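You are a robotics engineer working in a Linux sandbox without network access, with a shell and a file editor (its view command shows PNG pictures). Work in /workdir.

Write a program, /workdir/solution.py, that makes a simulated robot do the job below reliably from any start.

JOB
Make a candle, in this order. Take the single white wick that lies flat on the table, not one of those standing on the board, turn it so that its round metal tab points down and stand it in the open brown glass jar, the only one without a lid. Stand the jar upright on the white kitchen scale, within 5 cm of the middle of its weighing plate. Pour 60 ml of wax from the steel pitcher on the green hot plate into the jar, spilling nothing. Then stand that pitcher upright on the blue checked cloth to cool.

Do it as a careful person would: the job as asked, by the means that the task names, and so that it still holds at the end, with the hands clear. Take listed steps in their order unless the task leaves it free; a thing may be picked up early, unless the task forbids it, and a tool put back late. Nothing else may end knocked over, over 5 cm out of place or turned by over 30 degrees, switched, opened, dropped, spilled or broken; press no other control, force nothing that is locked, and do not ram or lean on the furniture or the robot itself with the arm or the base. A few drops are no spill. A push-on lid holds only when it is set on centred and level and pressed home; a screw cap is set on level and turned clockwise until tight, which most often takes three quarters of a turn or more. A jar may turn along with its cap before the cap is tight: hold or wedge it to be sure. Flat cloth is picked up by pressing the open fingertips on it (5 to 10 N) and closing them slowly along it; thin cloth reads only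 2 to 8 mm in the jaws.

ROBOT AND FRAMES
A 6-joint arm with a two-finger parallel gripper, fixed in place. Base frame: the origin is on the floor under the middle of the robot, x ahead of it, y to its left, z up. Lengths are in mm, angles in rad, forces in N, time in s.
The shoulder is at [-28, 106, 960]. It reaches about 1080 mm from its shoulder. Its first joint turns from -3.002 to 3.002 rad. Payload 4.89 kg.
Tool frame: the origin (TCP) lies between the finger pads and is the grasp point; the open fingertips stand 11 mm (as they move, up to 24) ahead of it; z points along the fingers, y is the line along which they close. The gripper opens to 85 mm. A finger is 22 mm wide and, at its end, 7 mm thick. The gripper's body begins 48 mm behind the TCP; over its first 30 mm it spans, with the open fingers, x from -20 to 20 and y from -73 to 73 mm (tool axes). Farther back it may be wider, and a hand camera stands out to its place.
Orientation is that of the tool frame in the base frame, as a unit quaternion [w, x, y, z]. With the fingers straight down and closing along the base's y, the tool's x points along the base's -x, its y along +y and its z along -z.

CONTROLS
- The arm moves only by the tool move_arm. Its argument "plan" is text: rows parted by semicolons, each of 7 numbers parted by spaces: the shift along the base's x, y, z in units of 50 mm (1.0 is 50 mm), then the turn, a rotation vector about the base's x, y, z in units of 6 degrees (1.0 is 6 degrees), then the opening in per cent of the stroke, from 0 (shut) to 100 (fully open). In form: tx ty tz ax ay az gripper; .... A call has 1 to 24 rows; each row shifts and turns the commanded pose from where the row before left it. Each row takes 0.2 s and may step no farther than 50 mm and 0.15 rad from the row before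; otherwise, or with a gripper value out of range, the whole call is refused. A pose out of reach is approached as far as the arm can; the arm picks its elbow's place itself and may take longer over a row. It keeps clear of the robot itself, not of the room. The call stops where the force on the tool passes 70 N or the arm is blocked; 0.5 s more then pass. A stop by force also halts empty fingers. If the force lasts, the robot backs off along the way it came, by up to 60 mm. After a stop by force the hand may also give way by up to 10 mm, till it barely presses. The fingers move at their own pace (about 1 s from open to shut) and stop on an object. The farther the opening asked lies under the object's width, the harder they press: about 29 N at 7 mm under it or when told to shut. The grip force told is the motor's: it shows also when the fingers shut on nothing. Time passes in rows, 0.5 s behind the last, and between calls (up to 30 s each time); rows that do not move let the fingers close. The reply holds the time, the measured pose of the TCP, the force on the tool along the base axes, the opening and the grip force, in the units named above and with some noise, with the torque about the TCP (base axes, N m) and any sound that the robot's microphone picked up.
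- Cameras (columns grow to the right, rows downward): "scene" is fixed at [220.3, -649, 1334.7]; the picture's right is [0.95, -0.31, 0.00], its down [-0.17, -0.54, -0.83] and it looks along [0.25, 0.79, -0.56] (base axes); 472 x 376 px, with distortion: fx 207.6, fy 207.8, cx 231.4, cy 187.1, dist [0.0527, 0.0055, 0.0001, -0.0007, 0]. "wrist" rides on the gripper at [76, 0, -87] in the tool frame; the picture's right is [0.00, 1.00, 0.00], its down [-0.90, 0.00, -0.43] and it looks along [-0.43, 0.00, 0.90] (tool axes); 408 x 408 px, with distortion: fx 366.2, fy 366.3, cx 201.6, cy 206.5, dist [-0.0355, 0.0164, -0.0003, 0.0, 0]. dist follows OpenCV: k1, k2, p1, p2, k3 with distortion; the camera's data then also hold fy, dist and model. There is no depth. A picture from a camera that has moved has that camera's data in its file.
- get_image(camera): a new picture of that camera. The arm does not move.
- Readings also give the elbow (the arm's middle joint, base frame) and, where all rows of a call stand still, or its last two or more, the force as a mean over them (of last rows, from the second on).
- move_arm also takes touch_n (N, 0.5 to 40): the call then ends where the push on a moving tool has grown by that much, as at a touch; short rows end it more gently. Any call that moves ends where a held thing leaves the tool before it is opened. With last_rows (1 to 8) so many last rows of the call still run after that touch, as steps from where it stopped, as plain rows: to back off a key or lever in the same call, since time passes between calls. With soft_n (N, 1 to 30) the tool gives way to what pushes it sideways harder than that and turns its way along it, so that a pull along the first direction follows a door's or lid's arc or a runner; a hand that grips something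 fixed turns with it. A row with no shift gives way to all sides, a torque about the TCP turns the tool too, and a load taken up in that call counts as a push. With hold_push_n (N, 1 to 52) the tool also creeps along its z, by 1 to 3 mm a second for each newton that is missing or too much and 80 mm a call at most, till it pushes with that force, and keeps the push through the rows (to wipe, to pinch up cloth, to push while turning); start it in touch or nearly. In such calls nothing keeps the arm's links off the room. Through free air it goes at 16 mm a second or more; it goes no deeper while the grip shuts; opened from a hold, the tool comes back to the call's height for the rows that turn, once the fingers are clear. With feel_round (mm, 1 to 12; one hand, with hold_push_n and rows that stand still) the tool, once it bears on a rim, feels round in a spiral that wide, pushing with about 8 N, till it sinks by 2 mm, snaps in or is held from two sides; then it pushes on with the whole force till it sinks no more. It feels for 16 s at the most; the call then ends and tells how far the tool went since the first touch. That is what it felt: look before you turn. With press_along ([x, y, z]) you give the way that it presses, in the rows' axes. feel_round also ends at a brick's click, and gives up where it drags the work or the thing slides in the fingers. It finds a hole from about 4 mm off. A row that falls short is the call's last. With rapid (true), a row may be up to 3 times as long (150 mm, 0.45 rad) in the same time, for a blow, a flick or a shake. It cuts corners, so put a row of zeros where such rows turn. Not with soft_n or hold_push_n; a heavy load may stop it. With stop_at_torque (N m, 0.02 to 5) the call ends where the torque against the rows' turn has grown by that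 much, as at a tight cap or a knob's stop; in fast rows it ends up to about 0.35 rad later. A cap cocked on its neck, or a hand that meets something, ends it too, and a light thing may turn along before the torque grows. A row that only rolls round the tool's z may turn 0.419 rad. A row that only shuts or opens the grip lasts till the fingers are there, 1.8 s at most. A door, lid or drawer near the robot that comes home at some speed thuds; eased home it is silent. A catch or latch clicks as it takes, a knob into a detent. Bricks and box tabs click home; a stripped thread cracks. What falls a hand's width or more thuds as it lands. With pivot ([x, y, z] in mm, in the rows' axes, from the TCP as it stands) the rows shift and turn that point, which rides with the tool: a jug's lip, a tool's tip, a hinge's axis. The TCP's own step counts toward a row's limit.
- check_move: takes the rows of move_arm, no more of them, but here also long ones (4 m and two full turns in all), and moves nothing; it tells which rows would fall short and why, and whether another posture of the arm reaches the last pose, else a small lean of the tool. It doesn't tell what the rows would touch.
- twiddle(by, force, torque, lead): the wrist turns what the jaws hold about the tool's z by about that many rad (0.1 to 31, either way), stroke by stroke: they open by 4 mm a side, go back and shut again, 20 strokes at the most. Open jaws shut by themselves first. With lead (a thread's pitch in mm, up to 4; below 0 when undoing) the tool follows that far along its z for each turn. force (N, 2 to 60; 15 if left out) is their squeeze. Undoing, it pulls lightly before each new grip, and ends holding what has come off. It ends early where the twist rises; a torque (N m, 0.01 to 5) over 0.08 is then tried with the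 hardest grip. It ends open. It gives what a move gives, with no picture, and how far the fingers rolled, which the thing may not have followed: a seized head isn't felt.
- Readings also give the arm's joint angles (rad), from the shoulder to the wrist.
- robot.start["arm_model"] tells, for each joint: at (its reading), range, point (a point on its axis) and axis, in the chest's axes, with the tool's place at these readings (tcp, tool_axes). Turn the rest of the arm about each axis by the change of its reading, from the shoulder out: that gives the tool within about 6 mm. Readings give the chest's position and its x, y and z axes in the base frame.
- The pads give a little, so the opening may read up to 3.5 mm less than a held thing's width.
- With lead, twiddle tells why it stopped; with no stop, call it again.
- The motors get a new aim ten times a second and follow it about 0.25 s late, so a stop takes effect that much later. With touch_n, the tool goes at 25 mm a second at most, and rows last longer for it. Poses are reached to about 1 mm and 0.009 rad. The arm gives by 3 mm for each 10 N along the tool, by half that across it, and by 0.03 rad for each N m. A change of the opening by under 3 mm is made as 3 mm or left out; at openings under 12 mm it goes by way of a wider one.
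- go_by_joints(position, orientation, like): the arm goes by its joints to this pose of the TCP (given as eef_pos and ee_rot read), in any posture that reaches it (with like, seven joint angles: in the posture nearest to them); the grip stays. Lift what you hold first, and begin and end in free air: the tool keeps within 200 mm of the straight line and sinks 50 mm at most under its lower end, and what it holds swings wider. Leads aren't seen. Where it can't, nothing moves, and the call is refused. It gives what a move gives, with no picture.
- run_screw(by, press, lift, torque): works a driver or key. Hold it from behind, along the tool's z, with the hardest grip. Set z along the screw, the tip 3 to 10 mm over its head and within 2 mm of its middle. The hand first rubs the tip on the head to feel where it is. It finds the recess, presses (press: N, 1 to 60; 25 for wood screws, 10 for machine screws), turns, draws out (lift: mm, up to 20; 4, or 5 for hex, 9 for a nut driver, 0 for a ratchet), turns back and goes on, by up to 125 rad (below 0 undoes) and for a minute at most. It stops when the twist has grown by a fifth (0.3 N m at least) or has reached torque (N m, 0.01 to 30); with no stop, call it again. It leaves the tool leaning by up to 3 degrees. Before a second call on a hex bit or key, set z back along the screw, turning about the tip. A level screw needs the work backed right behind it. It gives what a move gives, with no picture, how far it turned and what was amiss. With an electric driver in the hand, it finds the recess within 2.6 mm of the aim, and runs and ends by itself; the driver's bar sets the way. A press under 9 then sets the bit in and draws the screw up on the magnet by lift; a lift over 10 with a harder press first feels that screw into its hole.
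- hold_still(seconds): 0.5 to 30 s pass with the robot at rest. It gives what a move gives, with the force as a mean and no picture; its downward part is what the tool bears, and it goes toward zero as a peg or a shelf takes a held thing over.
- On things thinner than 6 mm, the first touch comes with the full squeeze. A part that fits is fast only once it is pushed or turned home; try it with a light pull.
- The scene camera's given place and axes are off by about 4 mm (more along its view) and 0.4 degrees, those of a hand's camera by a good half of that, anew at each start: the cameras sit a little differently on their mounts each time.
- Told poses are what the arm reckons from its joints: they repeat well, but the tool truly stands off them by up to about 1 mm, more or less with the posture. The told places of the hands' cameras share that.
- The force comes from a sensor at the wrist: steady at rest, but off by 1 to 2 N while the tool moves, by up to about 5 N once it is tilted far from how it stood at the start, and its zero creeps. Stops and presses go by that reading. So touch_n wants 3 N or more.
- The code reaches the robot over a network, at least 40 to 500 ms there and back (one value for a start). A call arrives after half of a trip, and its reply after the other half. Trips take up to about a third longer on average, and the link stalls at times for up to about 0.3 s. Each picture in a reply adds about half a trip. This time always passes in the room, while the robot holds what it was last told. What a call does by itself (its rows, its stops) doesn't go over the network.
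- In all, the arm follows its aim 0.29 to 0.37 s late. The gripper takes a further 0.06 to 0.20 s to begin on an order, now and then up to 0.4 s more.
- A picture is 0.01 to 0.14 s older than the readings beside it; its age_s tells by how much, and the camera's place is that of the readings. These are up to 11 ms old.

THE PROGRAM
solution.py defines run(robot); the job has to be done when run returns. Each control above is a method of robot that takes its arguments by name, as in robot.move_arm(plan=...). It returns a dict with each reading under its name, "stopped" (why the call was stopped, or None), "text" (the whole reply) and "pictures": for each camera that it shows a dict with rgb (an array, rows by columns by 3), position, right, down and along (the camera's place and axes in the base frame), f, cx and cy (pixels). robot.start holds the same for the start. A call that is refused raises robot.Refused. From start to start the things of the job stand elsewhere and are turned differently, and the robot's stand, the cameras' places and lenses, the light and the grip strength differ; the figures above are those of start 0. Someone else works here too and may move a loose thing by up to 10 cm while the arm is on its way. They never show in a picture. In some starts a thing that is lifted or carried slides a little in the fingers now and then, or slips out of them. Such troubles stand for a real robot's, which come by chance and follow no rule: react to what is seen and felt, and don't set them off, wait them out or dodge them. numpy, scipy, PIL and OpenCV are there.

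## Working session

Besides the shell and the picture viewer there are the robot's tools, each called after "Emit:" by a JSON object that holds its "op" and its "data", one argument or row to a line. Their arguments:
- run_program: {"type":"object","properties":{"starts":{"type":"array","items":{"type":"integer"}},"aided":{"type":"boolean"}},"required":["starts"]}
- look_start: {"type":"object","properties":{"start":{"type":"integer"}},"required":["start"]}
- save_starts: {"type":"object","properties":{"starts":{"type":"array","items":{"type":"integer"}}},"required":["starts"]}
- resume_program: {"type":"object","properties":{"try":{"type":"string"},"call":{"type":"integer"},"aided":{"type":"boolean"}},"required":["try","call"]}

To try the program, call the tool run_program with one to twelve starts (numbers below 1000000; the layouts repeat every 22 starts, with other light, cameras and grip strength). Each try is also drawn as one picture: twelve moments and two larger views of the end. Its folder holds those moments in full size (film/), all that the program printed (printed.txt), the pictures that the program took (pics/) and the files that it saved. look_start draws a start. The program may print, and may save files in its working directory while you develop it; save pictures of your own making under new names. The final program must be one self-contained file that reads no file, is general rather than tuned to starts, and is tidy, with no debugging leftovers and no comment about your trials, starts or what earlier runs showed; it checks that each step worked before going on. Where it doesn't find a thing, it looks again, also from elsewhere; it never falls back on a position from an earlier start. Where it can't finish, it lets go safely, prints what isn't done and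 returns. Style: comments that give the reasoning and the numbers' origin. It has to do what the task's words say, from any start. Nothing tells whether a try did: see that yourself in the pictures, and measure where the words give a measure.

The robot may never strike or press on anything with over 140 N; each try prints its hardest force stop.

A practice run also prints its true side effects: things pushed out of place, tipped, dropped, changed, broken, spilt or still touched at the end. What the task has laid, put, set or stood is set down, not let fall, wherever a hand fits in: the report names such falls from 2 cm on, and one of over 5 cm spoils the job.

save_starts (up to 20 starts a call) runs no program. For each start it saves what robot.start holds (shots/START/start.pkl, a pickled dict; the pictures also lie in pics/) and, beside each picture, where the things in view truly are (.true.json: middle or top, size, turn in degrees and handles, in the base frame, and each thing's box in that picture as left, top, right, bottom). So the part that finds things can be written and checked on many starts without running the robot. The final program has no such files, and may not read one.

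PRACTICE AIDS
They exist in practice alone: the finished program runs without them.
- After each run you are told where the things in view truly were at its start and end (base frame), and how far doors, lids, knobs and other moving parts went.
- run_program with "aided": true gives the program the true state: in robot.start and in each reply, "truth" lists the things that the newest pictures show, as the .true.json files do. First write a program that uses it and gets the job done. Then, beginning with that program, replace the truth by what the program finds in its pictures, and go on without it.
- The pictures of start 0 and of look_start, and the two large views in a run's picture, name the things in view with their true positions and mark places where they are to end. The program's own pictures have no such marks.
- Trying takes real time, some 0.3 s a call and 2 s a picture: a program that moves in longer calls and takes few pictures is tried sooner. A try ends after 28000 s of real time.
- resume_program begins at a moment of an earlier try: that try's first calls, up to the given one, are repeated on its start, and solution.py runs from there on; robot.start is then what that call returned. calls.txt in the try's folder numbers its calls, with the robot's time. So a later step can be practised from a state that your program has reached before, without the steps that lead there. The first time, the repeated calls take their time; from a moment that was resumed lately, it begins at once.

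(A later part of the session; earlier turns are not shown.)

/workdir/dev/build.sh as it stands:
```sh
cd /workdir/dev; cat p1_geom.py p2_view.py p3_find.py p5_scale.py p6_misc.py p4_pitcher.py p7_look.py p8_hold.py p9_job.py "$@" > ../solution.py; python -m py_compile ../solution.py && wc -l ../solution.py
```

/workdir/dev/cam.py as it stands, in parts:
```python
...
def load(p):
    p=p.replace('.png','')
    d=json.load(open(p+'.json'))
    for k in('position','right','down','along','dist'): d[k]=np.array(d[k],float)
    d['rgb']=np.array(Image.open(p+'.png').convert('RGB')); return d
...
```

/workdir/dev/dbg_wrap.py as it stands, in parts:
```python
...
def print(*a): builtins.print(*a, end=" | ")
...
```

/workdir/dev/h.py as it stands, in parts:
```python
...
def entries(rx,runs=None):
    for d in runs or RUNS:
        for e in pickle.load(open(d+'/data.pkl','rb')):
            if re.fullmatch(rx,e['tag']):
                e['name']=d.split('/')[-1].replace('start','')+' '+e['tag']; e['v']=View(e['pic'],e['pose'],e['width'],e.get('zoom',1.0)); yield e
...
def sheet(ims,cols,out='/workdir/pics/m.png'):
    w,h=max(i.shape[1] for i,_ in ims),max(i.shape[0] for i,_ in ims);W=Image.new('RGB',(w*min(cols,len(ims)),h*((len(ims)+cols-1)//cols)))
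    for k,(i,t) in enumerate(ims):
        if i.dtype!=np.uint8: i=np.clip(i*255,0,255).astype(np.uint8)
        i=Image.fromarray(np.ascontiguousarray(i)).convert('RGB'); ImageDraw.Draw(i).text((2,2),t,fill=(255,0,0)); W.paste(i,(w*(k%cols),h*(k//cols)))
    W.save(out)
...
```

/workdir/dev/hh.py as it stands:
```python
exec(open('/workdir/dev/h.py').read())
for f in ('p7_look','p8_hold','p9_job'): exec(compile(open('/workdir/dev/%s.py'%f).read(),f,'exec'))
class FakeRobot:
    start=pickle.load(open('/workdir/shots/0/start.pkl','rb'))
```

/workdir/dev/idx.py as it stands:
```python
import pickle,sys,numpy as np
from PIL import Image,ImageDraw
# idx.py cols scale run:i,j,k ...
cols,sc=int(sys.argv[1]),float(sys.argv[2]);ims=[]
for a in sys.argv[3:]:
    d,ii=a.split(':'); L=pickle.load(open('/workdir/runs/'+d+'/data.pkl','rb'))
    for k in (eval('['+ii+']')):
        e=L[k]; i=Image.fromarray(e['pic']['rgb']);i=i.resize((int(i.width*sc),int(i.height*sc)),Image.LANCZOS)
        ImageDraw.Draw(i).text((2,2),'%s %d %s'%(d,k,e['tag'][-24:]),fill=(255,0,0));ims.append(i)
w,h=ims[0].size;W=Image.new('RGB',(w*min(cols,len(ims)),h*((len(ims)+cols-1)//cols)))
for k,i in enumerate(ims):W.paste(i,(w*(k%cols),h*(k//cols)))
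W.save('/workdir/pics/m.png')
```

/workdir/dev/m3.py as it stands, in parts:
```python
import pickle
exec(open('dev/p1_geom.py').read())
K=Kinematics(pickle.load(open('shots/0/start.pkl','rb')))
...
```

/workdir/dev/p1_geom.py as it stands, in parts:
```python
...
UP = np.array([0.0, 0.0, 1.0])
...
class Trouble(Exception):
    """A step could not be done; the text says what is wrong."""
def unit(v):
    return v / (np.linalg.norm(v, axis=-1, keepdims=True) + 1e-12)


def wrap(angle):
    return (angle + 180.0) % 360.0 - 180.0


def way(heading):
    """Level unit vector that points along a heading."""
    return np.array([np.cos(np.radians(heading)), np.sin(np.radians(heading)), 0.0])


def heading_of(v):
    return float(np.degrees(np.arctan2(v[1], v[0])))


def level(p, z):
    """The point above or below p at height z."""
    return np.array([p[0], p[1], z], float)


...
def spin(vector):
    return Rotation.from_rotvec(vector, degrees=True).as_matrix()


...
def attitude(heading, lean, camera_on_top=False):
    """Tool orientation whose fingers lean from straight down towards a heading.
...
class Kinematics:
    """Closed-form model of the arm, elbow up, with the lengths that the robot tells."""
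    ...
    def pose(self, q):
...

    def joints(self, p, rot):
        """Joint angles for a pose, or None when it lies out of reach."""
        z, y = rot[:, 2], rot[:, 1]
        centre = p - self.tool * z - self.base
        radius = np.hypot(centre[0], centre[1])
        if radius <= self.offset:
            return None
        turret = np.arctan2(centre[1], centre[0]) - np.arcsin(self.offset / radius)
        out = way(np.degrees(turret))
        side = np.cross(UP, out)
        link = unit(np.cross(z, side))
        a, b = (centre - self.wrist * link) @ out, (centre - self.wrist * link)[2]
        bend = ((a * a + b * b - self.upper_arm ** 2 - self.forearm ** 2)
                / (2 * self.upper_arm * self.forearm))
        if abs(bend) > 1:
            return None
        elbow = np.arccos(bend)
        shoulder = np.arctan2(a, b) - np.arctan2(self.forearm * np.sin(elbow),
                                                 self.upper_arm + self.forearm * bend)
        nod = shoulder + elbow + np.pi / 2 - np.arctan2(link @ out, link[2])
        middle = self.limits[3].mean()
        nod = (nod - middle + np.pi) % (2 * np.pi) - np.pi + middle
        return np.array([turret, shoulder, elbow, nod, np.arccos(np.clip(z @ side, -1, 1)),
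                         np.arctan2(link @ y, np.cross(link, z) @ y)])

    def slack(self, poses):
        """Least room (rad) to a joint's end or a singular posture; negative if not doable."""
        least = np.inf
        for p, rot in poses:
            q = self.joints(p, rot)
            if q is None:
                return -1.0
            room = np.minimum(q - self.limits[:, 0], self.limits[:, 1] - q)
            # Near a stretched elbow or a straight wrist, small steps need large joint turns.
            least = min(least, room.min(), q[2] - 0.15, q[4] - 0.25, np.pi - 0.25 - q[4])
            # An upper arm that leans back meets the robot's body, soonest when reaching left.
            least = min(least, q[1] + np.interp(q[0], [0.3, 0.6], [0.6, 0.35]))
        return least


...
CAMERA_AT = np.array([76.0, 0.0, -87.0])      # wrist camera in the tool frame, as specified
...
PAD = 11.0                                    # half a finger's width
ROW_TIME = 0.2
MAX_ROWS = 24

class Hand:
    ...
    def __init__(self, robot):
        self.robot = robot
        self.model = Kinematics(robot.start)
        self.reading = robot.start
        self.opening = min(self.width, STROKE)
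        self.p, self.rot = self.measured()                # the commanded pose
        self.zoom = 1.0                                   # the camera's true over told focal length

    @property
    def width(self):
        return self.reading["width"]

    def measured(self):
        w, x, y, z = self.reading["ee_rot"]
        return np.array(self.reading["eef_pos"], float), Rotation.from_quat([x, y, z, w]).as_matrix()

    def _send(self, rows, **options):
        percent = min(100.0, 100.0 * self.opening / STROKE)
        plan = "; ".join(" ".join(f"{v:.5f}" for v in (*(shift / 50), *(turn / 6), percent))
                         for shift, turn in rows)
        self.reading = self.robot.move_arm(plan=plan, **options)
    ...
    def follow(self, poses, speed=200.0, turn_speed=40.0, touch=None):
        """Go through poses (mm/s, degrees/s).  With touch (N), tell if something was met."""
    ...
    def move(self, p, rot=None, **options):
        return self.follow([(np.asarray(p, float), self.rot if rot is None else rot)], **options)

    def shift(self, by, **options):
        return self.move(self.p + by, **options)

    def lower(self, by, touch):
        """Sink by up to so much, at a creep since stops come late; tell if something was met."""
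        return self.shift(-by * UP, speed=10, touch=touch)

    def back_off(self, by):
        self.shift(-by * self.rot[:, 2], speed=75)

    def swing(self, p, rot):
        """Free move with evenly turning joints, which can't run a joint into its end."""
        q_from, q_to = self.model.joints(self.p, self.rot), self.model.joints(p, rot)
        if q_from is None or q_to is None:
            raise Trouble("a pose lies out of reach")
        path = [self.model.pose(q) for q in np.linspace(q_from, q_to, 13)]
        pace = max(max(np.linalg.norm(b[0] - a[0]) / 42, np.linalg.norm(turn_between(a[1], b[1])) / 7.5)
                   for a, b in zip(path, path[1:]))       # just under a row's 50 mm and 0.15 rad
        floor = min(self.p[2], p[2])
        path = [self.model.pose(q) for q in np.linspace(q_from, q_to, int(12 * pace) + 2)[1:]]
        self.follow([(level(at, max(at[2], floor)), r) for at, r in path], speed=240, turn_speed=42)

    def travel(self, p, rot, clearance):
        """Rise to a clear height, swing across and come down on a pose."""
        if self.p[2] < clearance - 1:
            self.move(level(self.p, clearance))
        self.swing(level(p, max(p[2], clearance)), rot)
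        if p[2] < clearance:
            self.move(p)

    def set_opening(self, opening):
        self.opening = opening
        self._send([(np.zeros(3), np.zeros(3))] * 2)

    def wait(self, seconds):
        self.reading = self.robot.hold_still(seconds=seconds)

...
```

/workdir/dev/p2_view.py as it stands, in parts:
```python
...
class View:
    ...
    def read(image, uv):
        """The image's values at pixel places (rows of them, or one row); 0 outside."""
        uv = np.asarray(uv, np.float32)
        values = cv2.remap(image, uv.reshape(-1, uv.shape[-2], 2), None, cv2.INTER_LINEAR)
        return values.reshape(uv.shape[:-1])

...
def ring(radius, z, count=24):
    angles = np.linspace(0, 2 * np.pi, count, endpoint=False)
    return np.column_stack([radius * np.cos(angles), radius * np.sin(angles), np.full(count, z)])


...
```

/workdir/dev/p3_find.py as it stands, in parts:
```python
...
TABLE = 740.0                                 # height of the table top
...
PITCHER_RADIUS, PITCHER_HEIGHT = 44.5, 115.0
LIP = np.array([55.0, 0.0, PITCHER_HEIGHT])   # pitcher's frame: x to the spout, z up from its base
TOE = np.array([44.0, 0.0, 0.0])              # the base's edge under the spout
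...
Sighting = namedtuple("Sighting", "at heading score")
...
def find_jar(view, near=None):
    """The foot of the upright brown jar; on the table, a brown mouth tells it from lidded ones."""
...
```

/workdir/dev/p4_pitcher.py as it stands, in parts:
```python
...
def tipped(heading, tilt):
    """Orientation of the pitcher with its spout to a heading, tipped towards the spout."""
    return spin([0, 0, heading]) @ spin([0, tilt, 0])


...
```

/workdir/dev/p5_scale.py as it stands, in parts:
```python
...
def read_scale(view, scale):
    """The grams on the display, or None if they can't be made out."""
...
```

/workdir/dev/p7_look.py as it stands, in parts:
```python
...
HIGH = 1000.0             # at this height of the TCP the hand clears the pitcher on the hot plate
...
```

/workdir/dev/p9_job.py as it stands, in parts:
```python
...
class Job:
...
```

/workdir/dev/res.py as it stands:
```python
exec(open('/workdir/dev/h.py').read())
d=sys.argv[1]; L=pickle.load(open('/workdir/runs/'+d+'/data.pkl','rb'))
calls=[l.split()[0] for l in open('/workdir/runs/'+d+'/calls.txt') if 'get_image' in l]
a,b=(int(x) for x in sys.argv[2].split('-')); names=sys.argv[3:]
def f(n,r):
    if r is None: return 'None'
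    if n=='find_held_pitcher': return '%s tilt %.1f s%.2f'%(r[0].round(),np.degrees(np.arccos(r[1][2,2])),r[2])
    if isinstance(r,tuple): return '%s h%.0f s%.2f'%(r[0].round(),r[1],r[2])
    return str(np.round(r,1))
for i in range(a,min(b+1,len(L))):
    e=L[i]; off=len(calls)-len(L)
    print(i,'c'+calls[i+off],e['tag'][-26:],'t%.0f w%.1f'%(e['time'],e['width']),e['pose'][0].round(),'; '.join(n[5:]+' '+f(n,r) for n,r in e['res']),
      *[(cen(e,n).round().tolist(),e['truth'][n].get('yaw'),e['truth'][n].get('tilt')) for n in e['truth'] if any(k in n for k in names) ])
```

View /workdir/pics/m.png

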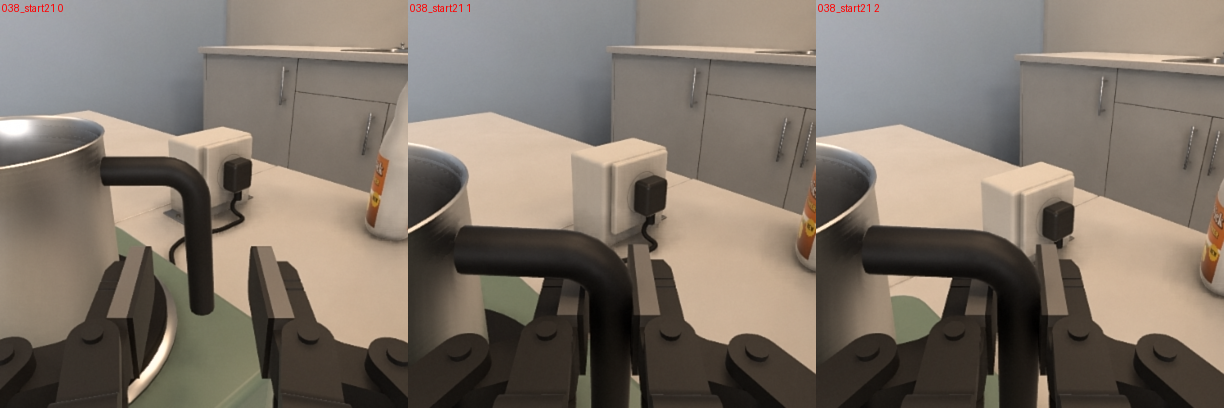

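```bash
cd /workdir; mkdir -p dev/old; cp dev/p*.py dev/old/; python - <<'E'
import re
s=open('dev/p1_geom.py').read()
s=s.replace('''    def joints(self, p, rot):
        """Joint angles for a pose, or None when it lies out of reach."""
''','''    def joints(self, p, rot, flipped=False):
        """Joint angles for a pose, or None when it lies out of reach.

        Behind a level hand the forearm ends 100 mm lower than the tool; flipped, 100 mm higher.
        """
        sign = -1 if flipped else 1
''')
s=s.replace("link = unit(np.cross(z, side))","link = sign * unit(np.cross(z, side))")
s=s.replace("return np.array([turret, shoulder, elbow, nod, np.arccos(np.clip(z @ side, -1, 1)),","return np.array([turret, shoulder, elbow, nod, sign * np.arccos(np.clip(z @ side, -1, 1)),")
s=s.replace("def slack(self, poses):","def slack(self, poses, flipped=False):").replace("q = self.joints(p, rot)\n","q = self.joints(p, rot, flipped)\n")
s=s.replace("q[2] - 0.15, q[4] - 0.25, np.pi - 0.25 - q[4])","q[2] - 0.15, np.arcsin(abs(np.sin(q[4]))) - 0.25)")
s=s.replace('''    def measured(self):''','''    @property
    def flipped(self):
        return self.reading["joint angles"][5] < 0

    def measured(self):''')
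s=s.replace("q_from, q_to = self.model.joints(self.p, self.rot), self.model.joints(p, rot)","q_from, q_to = (self.model.joints(*pose, self.flipped) for pose in ((self.p, self.rot), (p, rot)))")
s=s.replace('''    def travel(self, p, rot, clearance):
        """Rise to a clear height, swing across and come down on a pose."""
        if self.p[2] < clearance - 1:
            self.move(level(self.p, clearance))
        self.swing(level(p, max(p[2], clearance)), rot)
''','''    def flip(self, p, rot):
        """Go to a pose with the wrist in its other posture, which only a joint move can do."""
        q = self.model.joints(p, rot, not self.flipped)
        if q is None:
            raise Trouble("a pose lies out of reach")
        x, y, z, w = Rotation.from_matrix(rot).as_quat()
        self.reading = self.robot.go_by_joints(position=p.tolist(), orientation=[w, x, y, z],
                                               like=np.insert(q, 2, 0.0).tolist())
        self.p, self.rot = self.measured()
        if self.reading["stopped"] or self.flipped != (q[4] < 0):
            raise Trouble("the wrist did not flip")

    def travel(self, p, rot, clearance, flipped=False):
        """Rise to a clear height, swing across and come down on a pose."""
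        flip = flipped != self.flipped
        if flip:
            clearance = max(clearance, FLIP_HEIGHT)
        if self.p[2] < clearance - 1:
            self.move(level(self.p, clearance))
        (self.flip if flip else self.swing)(level(p, max(p[2], clearance)), rot)
''')
s=s.replace('''        if p[2] < clearance:
            self.move(p)''','''        if p[2] < clearance or flip:
            self.move(p, rot)''')
s=s.replace("ROW_TIME = 0.2\n","FLIP_HEIGHT = 1100.0                          # a joint move may sag 50 mm; all things end below 1010\nROW_TIME = 0.2\n")
open('dev/p1_geom.py','w').write(s)
E
cat > /tmp/t.py <<'E'
exec(open('/workdir/dev/hh.py').read())
m=Kinematics(FakeRobot.start)
def hook(base,hd):
    rot=attitude(hd-90,90,True); return base-87*way(hd)+76*UP+3*rot[:,2],rot
for W in ([445,6],[545,106],[445,106],[545,6]):
    W=np.array([*W,0.])
    for nm,b in (('plate',W+[510,4,814]),('platefar',W+[555,4,814]),('cloth',W+[205,-343,741])):
        be=heading_of(b-m.base)
        print(W,nm,round(be),[round(m.slack([hook(b,be+90+d),(hook(b,be+90+d)[0]-70*hook(b,be+90+d)[1][:,2],hook(b,be+90+d)[1]),(level(hook(b,be+90+d)[0]-70*hook(b,be+90+d)[1][:,2],1100),hook(b,be+90+d)[1])],True),2) for d in range(-75,76,15)])
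print(m.joints(*hook(np.array([1000,50,814.]),90),True))
E
python /tmp/t.py | sed 's/np.float64//g'
```

```text
[445.   6.   0.] plate 1 [(-0.18), (0.14), (0.5), (0.89), (1.07), (0.95), (0.59), (0.28), (0.0), -1.0, -1.0]
[445.   6.   0.] platefar 1 [-1.0, (0.15), (0.5), (0.88), (1.0), (0.96), (0.62), (0.31), -1.0, -1.0, -1.0]
[445.   6.   0.] cloth -30 [(-0.25), (0.08), (0.48), (0.62), (0.56), (0.62), (0.36), (0.06), (-0.18), (-0.2), (-0.09)]
[545. 106.   0.] plate 6 [-1.0, -1.0, (0.5), (0.72), (0.75), (0.63), (0.31), -1.0, -1.0, -1.0, -1.0]
[545. 106.   0.] platefar 6 [-1.0, -1.0, (0.07), (0.41), (0.44), (0.25), -1.0, -1.0, -1.0, -1.0, -1.0]
[545. 106.   0.] cloth -19 [(-0.23), (0.1), (0.48), (0.73), (0.69), (0.74), (0.43), (0.13), (-0.13), (-0.24), -1.0]
[445. 106.   0.] plate 7 [(-0.18), (0.14), (0.5), (0.89), (1.08), (0.95), (0.59), (0.28), -1.0, -1.0, -1.0]
[445. 106.   0.] platefar 7 [-1.0, (0.15), (0.5), (0.88), (0.99), (0.93), (0.62), (0.3), -1.0, -1.0, -1.0]
[445. 106.   0.] cloth -22 [(-0.23), (0.06), (0.47), (0.49), (0.44), (0.5), (0.29), (-0.0), (-0.24), (-0.16), (-0.09)]
[545.   6.   0.] plate 1 [-1.0, -1.0, (0.5), (0.76), (0.78), (0.67), (0.37), -1.0, -1.0, -1.0, -1.0]
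[545.   6.   0.] platefar 1 [-1.0, -1.0, (0.18), (0.46), (0.49), (0.31), -1.0, -1.0, -1.0, -1.0, -1.0]
[545.   6.   0.] cloth -26 [(-0.21), (0.11), (0.49), (0.82), (0.78), (0.83), (0.48), (0.17), (-0.1), (-0.24), -1.0]
[-2.44765797e-01  9.86802248e-01  1.13268062e+00  5.48686542e-01
 -1.32603053e+00 -5.54609340e-17]
```

View /workdir/runs/039_start23/film.png

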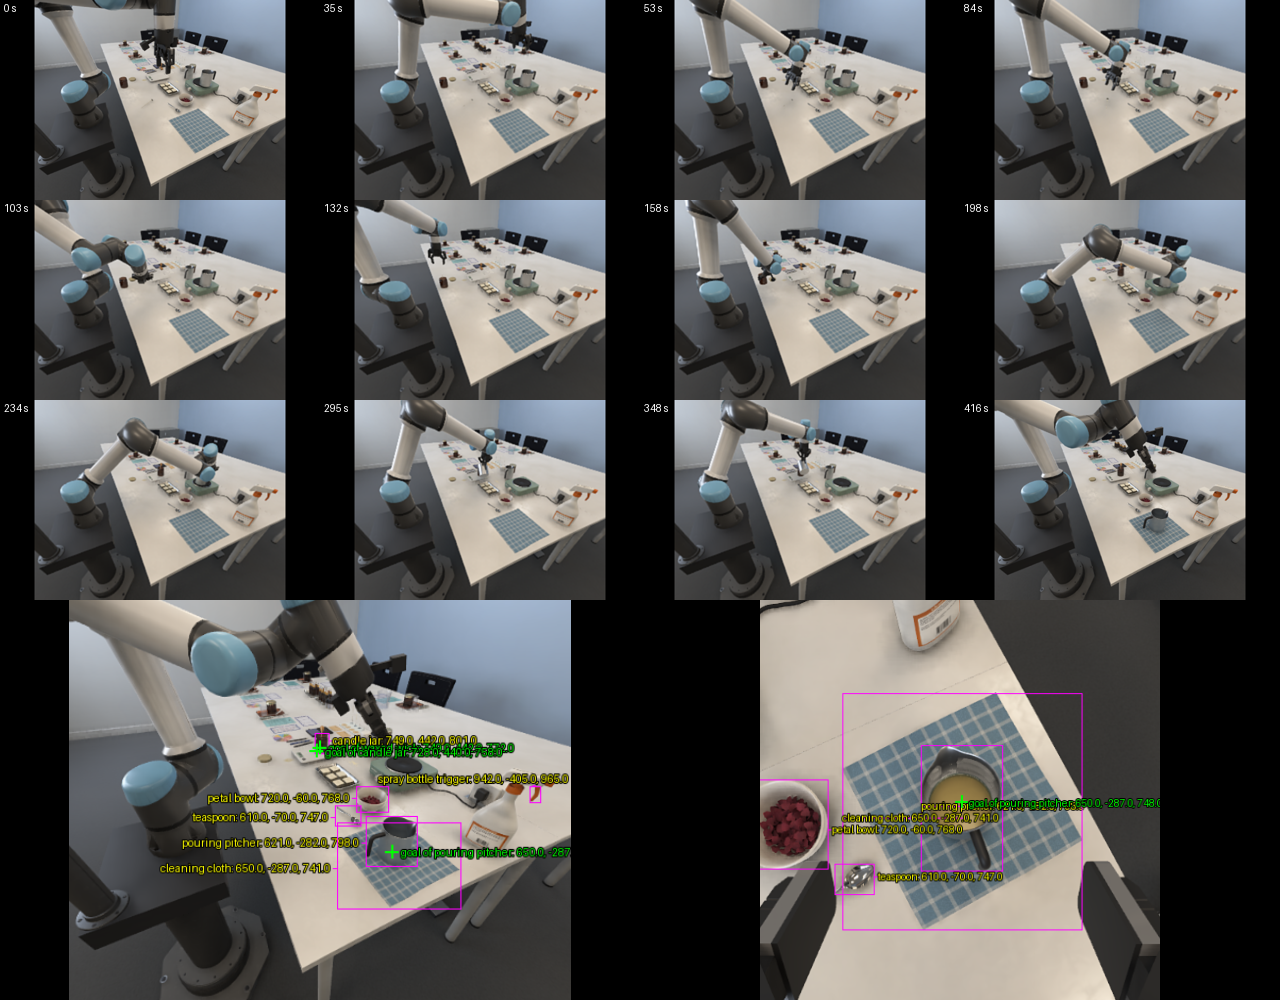

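```bash
cd /workdir; python - <<'E'
import json,glob,numpy as np
for s in (0,16):
    A={}
    for f in sorted(glob.glob('shots/%d/pics/*.true.json'%s)):
        T=json.load(open(f)); T=T if isinstance(T,list) else T.get('things',T)
        for t in T: A[(t['name'],tuple(t.get('centre',t.get('top'))))]=t
    W=np.array([k[1] for k in A if k[0]=='waxed wick'][0]); W[2]=0
    print(s,W,[(k[0],(np.array(k[1])-W).astype(int).tolist(),A[k].get('size')) for k in A])
E
python dev/res.py 039_start23 0-12 | cut -c1-120; python dev/idx.py 3 1 039_start23:1,2,3
```

```text
0 [545.   6.   0.] [('waxed wick', [0, 0, 745], [19.0, 19.0, 120.0]), ('candle jar', [77, 287, 783], [72.0, 72.0, 86.0]), ('kitchen scale pan', [283, 384, 758], [146.0, 140.0]), ('pouring pitcher', [506, -25, 871], [140.0, 92.0, 115.0]), ('cleaning cloth', [205, -343, 741], None)]
16 [495. 106.   0.] [('waxed wick', [0, 0, 745], [19.0, 19.0, 120.0]), ('candle jar', [94, 140, 783], [72.0, 72.0, 86.0]), ('kitchen scale pan', [283, 384, 758], [146.0, 140.0]), ('pouring pitcher', [540, 20, 871], [140.0, 92.0, 115.0]), ('cleaning cloth', [205, -343, 741], None), ('soy wax block', [233, 66, 751], [40.0, 40.0, 17.0]), ('petal bowl', [275, -116, 768], [116.0, 113.0, 56.0]), ('teaspoon', [165, -126, 747], [140.0, 29.0, 14.0]), ('soy wax block', [230, 124, 751], [40.0, 40.0, 17.0]), ('soy wax block', [283, 66, 751], [40.0, 40.0, 17.0]), ('wax tray', [255, 124, 749], [213.0, 128.0, 19.0])]
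0 c2 locate.survey.look t2 w85.1 [ 620.  -29. 1098.] wick [446.  55. 745.] h25 s0.08; jar None; scale None; scale None; 
1 c4 locate.survey.look t10 w85.1 [ 645.  236. 1129.] jar None; scale None; scale None; scale None; scale None; scale No
2 c6 locate.survey.look t18 w85.1 [ 779.  326. 1168.] jar None; scale None; scale None; scale None; scale None; scale No
3 c8 locate.survey.look t22 w85.1 [ 950.  -71. 1163.] jar None; scale None; scale None; scale None; scale None; scale No
4 c10 locate.survey.look t27 w85.1 [ 784. -361. 1188.] jar None; scale None; scale None; scale None; scale None; scale N
5 c12 locate.survey.look t31 w85.1 [ 526. -325. 1128.] jar None; scale None; scale None; scale None; scale None; scale N
6 c14 locate.survey.look t35 w85.1 [ 810.   -7. 1129.] jar None; scale None; scale None; scale None; scale None; scale N
7 c16 locate.survey.look t39 w85.1 [ 473.   73. 1009.] jar None; scale None; scale None; scale None; scale None; scale N
8 c18 locate.survey.look t42 w85.1 [ 453.  355. 1079.] jar [341. 395. 740.] h0 s0.80; scale 0; scale None; scale None; s
9 c20 locate.locate.look t46 w85.1 [334. 320. 958.] jar [343. 394. 740.] h0 s0.87
10 c24 locate.locate.look t53 w85.1 [476.  60. 894.] wick [445.  55. 745.] h24 s0.09
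11 c28 d_wick.take_wick.turn_wick t63 w24.4 [445.  56. 823.] wick [442.  54. 745.] h24 s0.05
12 c39 locate.locate.look t84 w85.1 [476.  59. 894.] wick [444.  55. 745.] h64 s0.10
```

View /workdir/pics/m.png

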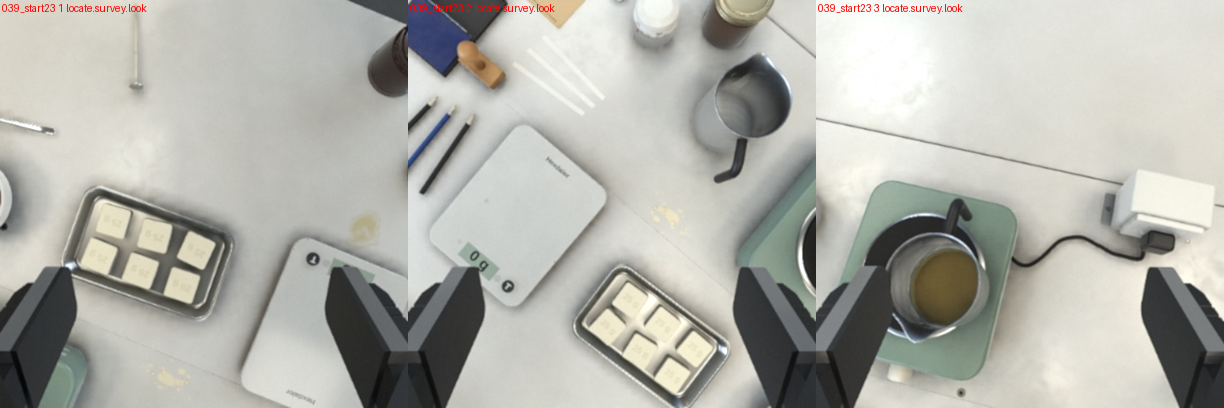

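```bash
cd /workdir; cat > dev/p8_hold.py <<'E'


# ---------------------------------------------------------------------------------------------
# The pitcher in the hand
# ---------------------------------------------------------------------------------------------

# A level hand takes the handle's upright from the right, with one finger through the handle.
# The top bar then lies over that finger, so the hot pitcher does not hang on friction alone.
HANDLE_GRIP, HANDLE_OPENING = np.array([-87.0, 0.0, 76.0]), 30.0
CARRY_TILT = 15.0         # tipped so, its own weight keeps it from swinging round the upright
CARRY_HEIGHT = TABLE + PITCHER_HEIGHT + 30    # of its toe: over the spare pitcher and the wick
PITCHER_BODY = np.vstack([ring(46, 0), ring(46, PITCHER_HEIGHT + 1), LIP + [3, 0, 1]])


def handle_grip(base, heading):
    rot = attitude(heading - 90, 90, True)
    return base + spin([0, 0, heading]) @ HANDLE_GRIP + 3 * rot[:, 2], rot


class HeldPitcher:
    """Moves the pitcher by points of its own, and watches how it sits in the jaws."""

    def __init__(self, hand):
        self.hand = hand
        p, tool = handle_grip(np.zeros(3), 0.0)
        self.offset, self.twist = -tool.T @ p, tool.T         # its pose in the tool frame
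        self.watch()

    def watch(self):
        """Take a picture, follow any slip, and give the picture with the pitcher left out."""
        if self.hand.width < 8:
            raise Trouble("the pitcher has left the jaws")
        view = self.hand.view()
        return view

    def state(self, point):
        """Where a point of the pitcher is now, then the spout's heading and the tilt."""
        rot = self.hand.rot @ self.twist
        heading = heading_of(np.cross(rot[:, 1], UP))
        return (self.hand.p + self.hand.rot @ self.offset + rot @ point, heading,
                np.degrees(np.arctan2(rot[:, 2] @ way(heading), rot[2, 2])))

    def tool_pose(self, point, at, heading, tilt):
        rot = tipped(heading, tilt)
        tool = rot @ self.twist.T
        return at - rot @ point - tool @ self.offset, tool

    def glide(self, point, at, heading, tilt):
        """Bring a point to a place, starting and ending softly so that the wax doesn't slosh."""
        start, old_heading, old_tilt = self.state(point)
        turn, tip = wrap(heading - old_heading), tilt - old_tilt
        rows = int(np.clip(max(np.linalg.norm(at - start) / 12, abs(turn) / 2, abs(tip) / 1.5),
                           4, MAX_ROWS))
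        path = [self.tool_pose(point, start + t * (at - start), old_heading + t * turn,
                               old_tilt + t * tip)
                for t in (1 - np.cos(np.linspace(0, np.pi, rows + 1)[1:])) / 2]
        if self.hand.model.slack(path, flipped=True) < 0:
            raise Trouble("the pitcher's way lies out of reach")
        self.hand.follow(path, speed=240)

    def carry(self, toe, heading):
        """Carry it above the other things to over a place."""
        start, old_heading, _ = self.state(TOE)
        self.glide(TOE, level(start, CARRY_HEIGHT), old_heading, CARRY_TILT)
        self.watch()
        self.glide(TOE, level(toe, CARRY_HEIGHT), heading, CARRY_TILT)
        return self.watch()

    def easy_heading(self, at):
        """The arm has most room with the level hand pointing 15 degrees right of straight out."""
        return heading_of(at - self.hand.model.base) + 75

    def face(self, target, heading, distance):
        """Hold it upright so that the camera sees a place steeply, clear of it and the fingers."""
        _, tool = handle_grip(np.zeros(3), heading)
        ray = unit(np.array([-0.68, 0.4, 0.78]))              # the picture's lower right
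        toe = target - tool @ (distance * ray + CAMERA_AT - self.offset - self.twist @ TOE)
        return toe

    def set_down(self, base, heading):
        """Stand it upright, feeling for the surface, and draw the finger out of the handle."""
        toe = base + TOE[0] * way(heading)
        self.glide(TOE, toe + 25 * UP, heading, 0)
        self.watch()
        self.glide(TOE, toe + 10 * UP, heading, -2)           # it sags by that much
        if not self.hand.lower(25, touch=5):
            raise Trouble("the pitcher met nothing to stand on")
        self.hand.set_opening(HANDLE_OPENING)
        self.hand.back_off(60)
E
cat > /tmp/tail.py <<'E'
def run(robot):
    import pickle
    job=Job(robot); hand=job.hand; hand.zoom=1.025; log=[]; T={}
    base=np.array([930.+23.5*np.cos(np.radians(48)),51+23.5*np.sin(np.radians(48)),814]); hd=48
    def show(tag):
        r=robot.get_image(camera='wrist')
        for t in r['truth']:
            if t['name']=='pouring pitcher' and t['centre'][1]>200 and t['centre'][0]>950 and t['centre'][2]<800: continue
            T[t['name']]=t
        log.append(dict(pic=r['pictures']['wrist'],tag=tag,truth=dict(T),pose=hand.measured(),width=hand.width,zoom=hand.zoom)); t=T.get('pouring pitcher'); r=hand.reading
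        print(len(log)-1,tag,'t%.1f'%r['time'],hand.p.round(),r['force'],r['wrist_torque'],r['width'],t['centre'],t['yaw'],t['tilt'])
    def still(n,s):
        for k in range(n):
            hand.wait(s); r=hand.reading; print('  t%.1f'%r['time'],r['force'],r['wrist_torque'],end='')
        print()
    p,rot=handle_grip(base,hd)
    hand.opening=30
    hand.travel(p-70*rot[:,2],rot,HIGH,True); show('pre')
    print(hand.move(p,speed=25,touch=4)); hand.set_opening(0); show('grip')
    HeldPitcher.watch=lambda s:None
    P=HeldPitcher(hand)
    try:
        hand.shift(25*UP,speed=25); show('lift')
        W=np.array([445.,56,0]); disp=W+[179,384,758]; jar=W+[303,384,758]
        h=P.easy_heading(jar); print(h)
        toe=P.face(disp,h,330); print(toe)
        P.carry(toe,h); show('carry')
        for D in (400,360,330,300):
            P.glide(TOE,P.face(disp,h,D),h,0); show('D%d'%D)
        still(6,2)
    except Trouble as t: print(t); show('trouble')
    pickle.dump(log,open('data.pkl','wb'))
E
sh dev/build.sh /tmp/tail.py; python dev/res.py 035_start21 0-1 waxed pan | cut -c1-30,150-400;  python dev/res.py 035_start21 20-26 jar pan | cut -c1-250
```

```text
1472 ../solution.py
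0 c2 locate.survey.look t2 w85 None; hot_plate None; pitcher None; cloth None ([445.0, 56.0, 745.0], -90.0, 94) ([728.0, 440.0, 758.0], -90.0, None)
1 c4 locate.survey.look t9 w85late None; pitcher None; cloth None ([445.0, 56.0, 745.0], -90.0, 94) ([728.0, 440.0, 758.0], -90.0, None)
20 c82 locate.locate.look t159 w85.1 [734. 432. 995.] jar [746. 440. 758.] h0 s0.94; lean 0.0 ([747.0, 440.0, 801.0], -141.0, 0) ([728.0, 440.0, 758.0], -90.0, None) ([450.0, 500.0, 747.0], -90.0, 0)
21 c86 locate.locate.look t168 w85.1 [ 896.    8. 1060.] pitcher [963.  28. 814.] h175 s0.76 ([747.0, 440.0, 801.0], -141.0, 0) ([728.0, 440.0, 758.0], -90.0, None) ([450.0, 500.0, 747.0], -90.0, 0)
22 c100 locate.locate.look t198 w85.1 [ 884.   46. 1060.] pitcher [944.  70. 814.] h86 s0.74 ([747.0, 440.0, 801.0], -141.0, 0) ([728.0, 440.0, 758.0], -90.0, None) ([450.0, 500.0, 747.0], -90.0, 0)
23 c113 locate.locate.look t226 w85.1 [ 884.   47. 1060.] pitcher [944.  68. 814.] h48 s0.75 ([747.0, 440.0, 801.0], -141.0, 0) ([728.0, 440.0, 758.0], -90.0, None) ([450.0, 500.0, 747.0], -90.0, 0)
24 c116 _as_main.pour.take_pitcher t230 w40.5 [852. -32. 929.] pitcher [945.  66. 814.] h46 s0.61 ([747.0, 440.0, 801.0], -141.0, 0) ([728.0, 440.0, 758.0], -90.0, None) ([450.0, 500.0, 747.0], -90.0, 0)
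25 c119 pour.take_pitcher.__init__ t235 w12.4 [898.  18. 906.] held_pitcher [942.  65. 814.] tilt 1.3 s0.88 ([747.0, 440.0, 801.0], -141.0, 0) ([728.0, 440.0, 758.0], -90.0, None) ([450.0, 500.0, 747.0], -90.0, 0)
26 c122 take_pitcher.lift.watch t240 w12.4 [932.  53. 975.] held_pitcher [947.  70. 862.] tilt 24.9 s0.88 ([747.0, 440.0, 801.0], -141.0, 0) ([728.0, 440.0, 758.0], -90.0, None) ([450.0, 500.0, 747.0], -90.0, 0)
```

Emit:
{"op": "resume_program", "data": {
  "try": "035_start21",
  "call": 113,
  "aided": true
}}

```text
start 21: the program ran to its end; ended at 274 s after 26 calls; force stops 0; side effects: pitcher is still touched; picture: runs/041_start21/film.png
truly, at the start (base frame, mm): waxed wick middle [445.0, 56.0, 745.0], turned -90.0 degrees; candle jar middle [407.0, 275.0, 783.0], turned -56.0 degrees; kitchen scale pan top [728.0, 440.0, 758.0], turned -90.0 degrees; pouring pitcher middle [988.0, 27.0, 871.0], turned 175.0 degrees; cleaning cloth middle [650.0, -287.0, 741.0], its own corners [[515.0, -165.0, 741.0], [529.0, -421.0, 741.0], [784.0, -410.0, 741.0], [773.0, -151.0, 742.0]], 100% lying open; teaspoon middle [610.0, -70.0, 747.0], turned -80.0 degrees; petal bowl middle [720.0, -60.0, 768.0], turned -90.0 degrees; spray bottle middle [930.0, -370.0, 875.0], turned 110.0 degrees
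truly, at the end (base frame, mm): waxed wick middle [747.0, 441.0, 823.0], turned -149.0 degrees; candle jar middle [747.0, 440.0, 801.0], turned -141.0 degrees; kitchen scale pan top [728.0, 440.0, 758.0], turned -90.0 degrees; pouring pitcher middle [452.0, 564.0, 849.0], turned 107.0 degrees; cleaning cloth middle [650.0, -287.0, 741.0], its own corners [[515.0, -165.0, 741.0], [529.0, -421.0, 741.0], [784.0, -410.0, 741.0], [773.0, -151.0, 742.0]], 100% lying open; jar lid middle [450.0, 500.0, 747.0], turned -90.0 degrees; kitchen scale tare button middle [624.0, 385.0, 759.0], slid to -0.0 (shut 0.0, open 2.0); kitchen scale middle [710.0, 440.0, 749.0], turned -90.0 degrees; pen middle [711.0, 580.0, 744.0], turned 6.0 degrees; pen middle [703.0, 616.0, 744.0], turned 1.0 degrees; pen middle [695.0, 652.0, 744.0], turned -4.0 degrees; scent wheel chart middle [626.0, 733.0, 740.0], its own corners [[564.0, 797.0, 740.0], [561.0, 671.0, 741.0], [687.0, 669.0, 740.0], [690.0, 795.0, 740.0]], 100% lying open; soy wax block middle [672.0, 238.0, 751.0], turned -93.0 degrees; soy wax block middle [722.0, 238.0, 751.0], turned -86.0 degrees; rubber stamp middle [840.0, 620.0, 779.0], turned -90.0 degrees; soy wax block middle [675.0, 180.0, 751.0], turned -82.0 degrees
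truly, parts that move: heat dial turns from 0 (shut) to 150 (open) degrees: 0 at the start, 0 to 0 on the way, 0 at the end; kitchen scale tare button slides from 0 (shut) to 2 (open) mm: -0 at the start, -0 to -0 on the way, -0 at the end
0 pre t234.7 [838.  49. 890.] [0.2, -2.4, -2.6] [-0.33, -0.18, 0.18] 29.7 [930.0, 51.0, 871.0] 48.0 0
False
1 grip t239.9 [890.   2. 890.] [0.2, -2.6, -3.1] [-0.57, -0.06, 0.2] 12.4 [929.0, 49.0, 872.0] 48.0 2
2 lift t241.8 [890.   2. 915.] [0.0, -3.2, -6.6] [-0.61, -0.11, 0.27] 12.4 [929.0, 50.0, 899.0] 48.0 2
107.59868459040081
[407.33162954 633.53012743 808.26889821]
3 carry t250.1 [443. 533. 992.] [1.9, -2.1, -0.8] [-0.36, 0.3, 0.28] 12.4 [423.0, 585.0, 960.0] 107.0 13
4 D400 t253.0 [395. 519. 927.] [2.1, -2.0, -1.0] [-0.38, 0.28, 0.29] 12.4 [374.0, 577.0, 910.0] 107.0 2
5 D360 t254.6 [426. 514. 903.] [1.9, -2.2, -1.3] [-0.38, 0.23, 0.33] 12.4 [405.0, 572.0, 886.0] 107.0 2
6 D330 t256.3 [450. 510. 884.] [1.5, -2.4, -1.0] [-0.39, 0.27, 0.32] 12.4 [429.0, 568.0, 867.0] 107.0 2
7 D300 t257.9 [473. 506. 866.] [1.3, -1.9, -1.2] [-0.38, 0.25, 0.25] 12.4 [452.0, 564.0, 849.0] 107.0 2
  t260.6 [1.3, -1.8, -1.2] [-0.38, 0.24, 0.24]  t263.2 [1.2, -1.9, -1.3] [-0.36, 0.23, 0.24]  t265.8 [1.5, -1.8, -1.3] [-0.37, 0.24, 0.24]  t268.6 [1.3, -1.8, -1.3] [-0.38, 0.23, 0.24]  t271.2 [1.3, -2.0, -1.2] [-0.37, 0.23, 0.27]  t273.8 [1.6, -1.7, -1.3] [-0.36, 0.21, 0.24]
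```

```bash
cd /workdir; python dev/idx.py 4 1 041_start21:0,1,2,3,4,5,6,7; cat > /tmp/t.py <<'E'
exec(open('/workdir/dev/hh.py').read())
for e in entries('D.*',['/workdir/runs/041_start21']):
    sc=Sighting(np.array([728,440,758.]),0,1)
    print(e['tag'],read_scale(e['v'],sc),find_jar(e['v'],np.array([747,440,758.])))
E
python /tmp/t.py
```

```text
D400 None Sighting(at=array([744.2, 442.1, 758. ]), heading=0.0, score=np.float64(0.8462735282050239))
D360 None Sighting(at=array([751.7, 441.1, 758. ]), heading=0.0, score=np.float64(0.7864841355217828))
D330 None Sighting(at=array([743.4, 441.9, 758. ]), heading=0.0, score=np.float64(0.8251252174377441))
D300 None Sighting(at=array([742.9, 442.1, 758. ]), heading=0.0, score=np.float64(0.8338967429267036))
```

View /workdir/pics/m.png

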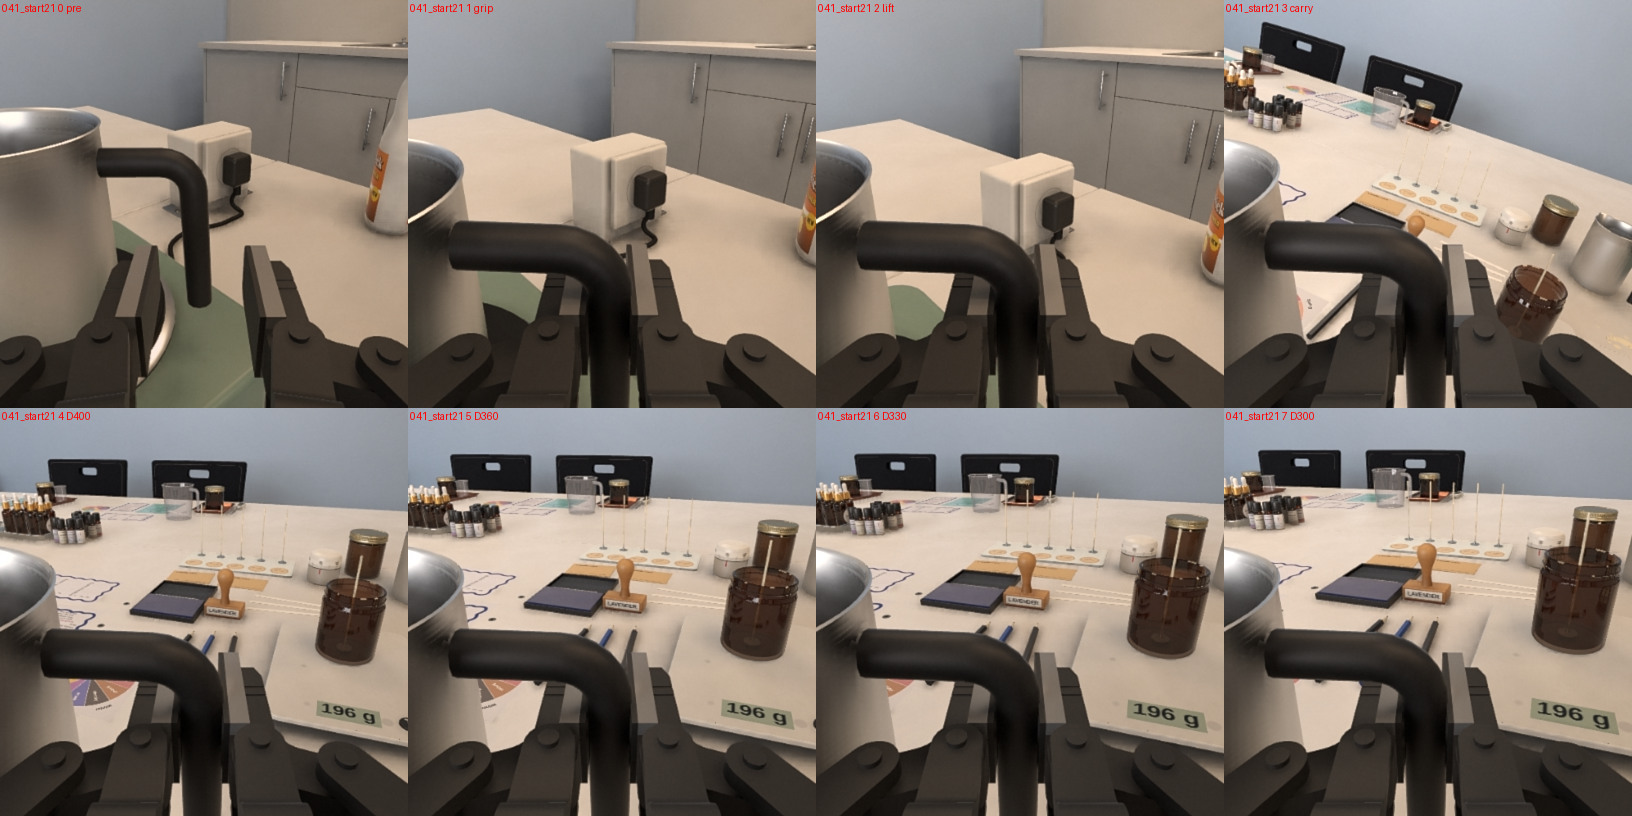

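```bash
cd /workdir; cat > /tmp/t.py <<'E'
exec(open('/workdir/dev/hh.py').read())
ims=[]
E=list(entries('pre|D330',['/workdir/runs/041_start21']))+[e for e in entries('.*',['/workdir/runs/039_start23']) if 2<e['width']<3][:1]+[e for e in entries('.*',['/workdir/runs/039_start23']) if e['width']>84][:1]
for e in E:
    im=e['pic']['rgb'].copy(); f=e['v'].free; edge=cv2.morphologyEx(f,cv2.MORPH_GRADIENT,np.ones((2,2)))>0; im[edge]=(0,255,0); ims.append((im,str(e['width'])))
sheet(ims,4)
E
python /tmp/t.py
```

```text
(no output)
```

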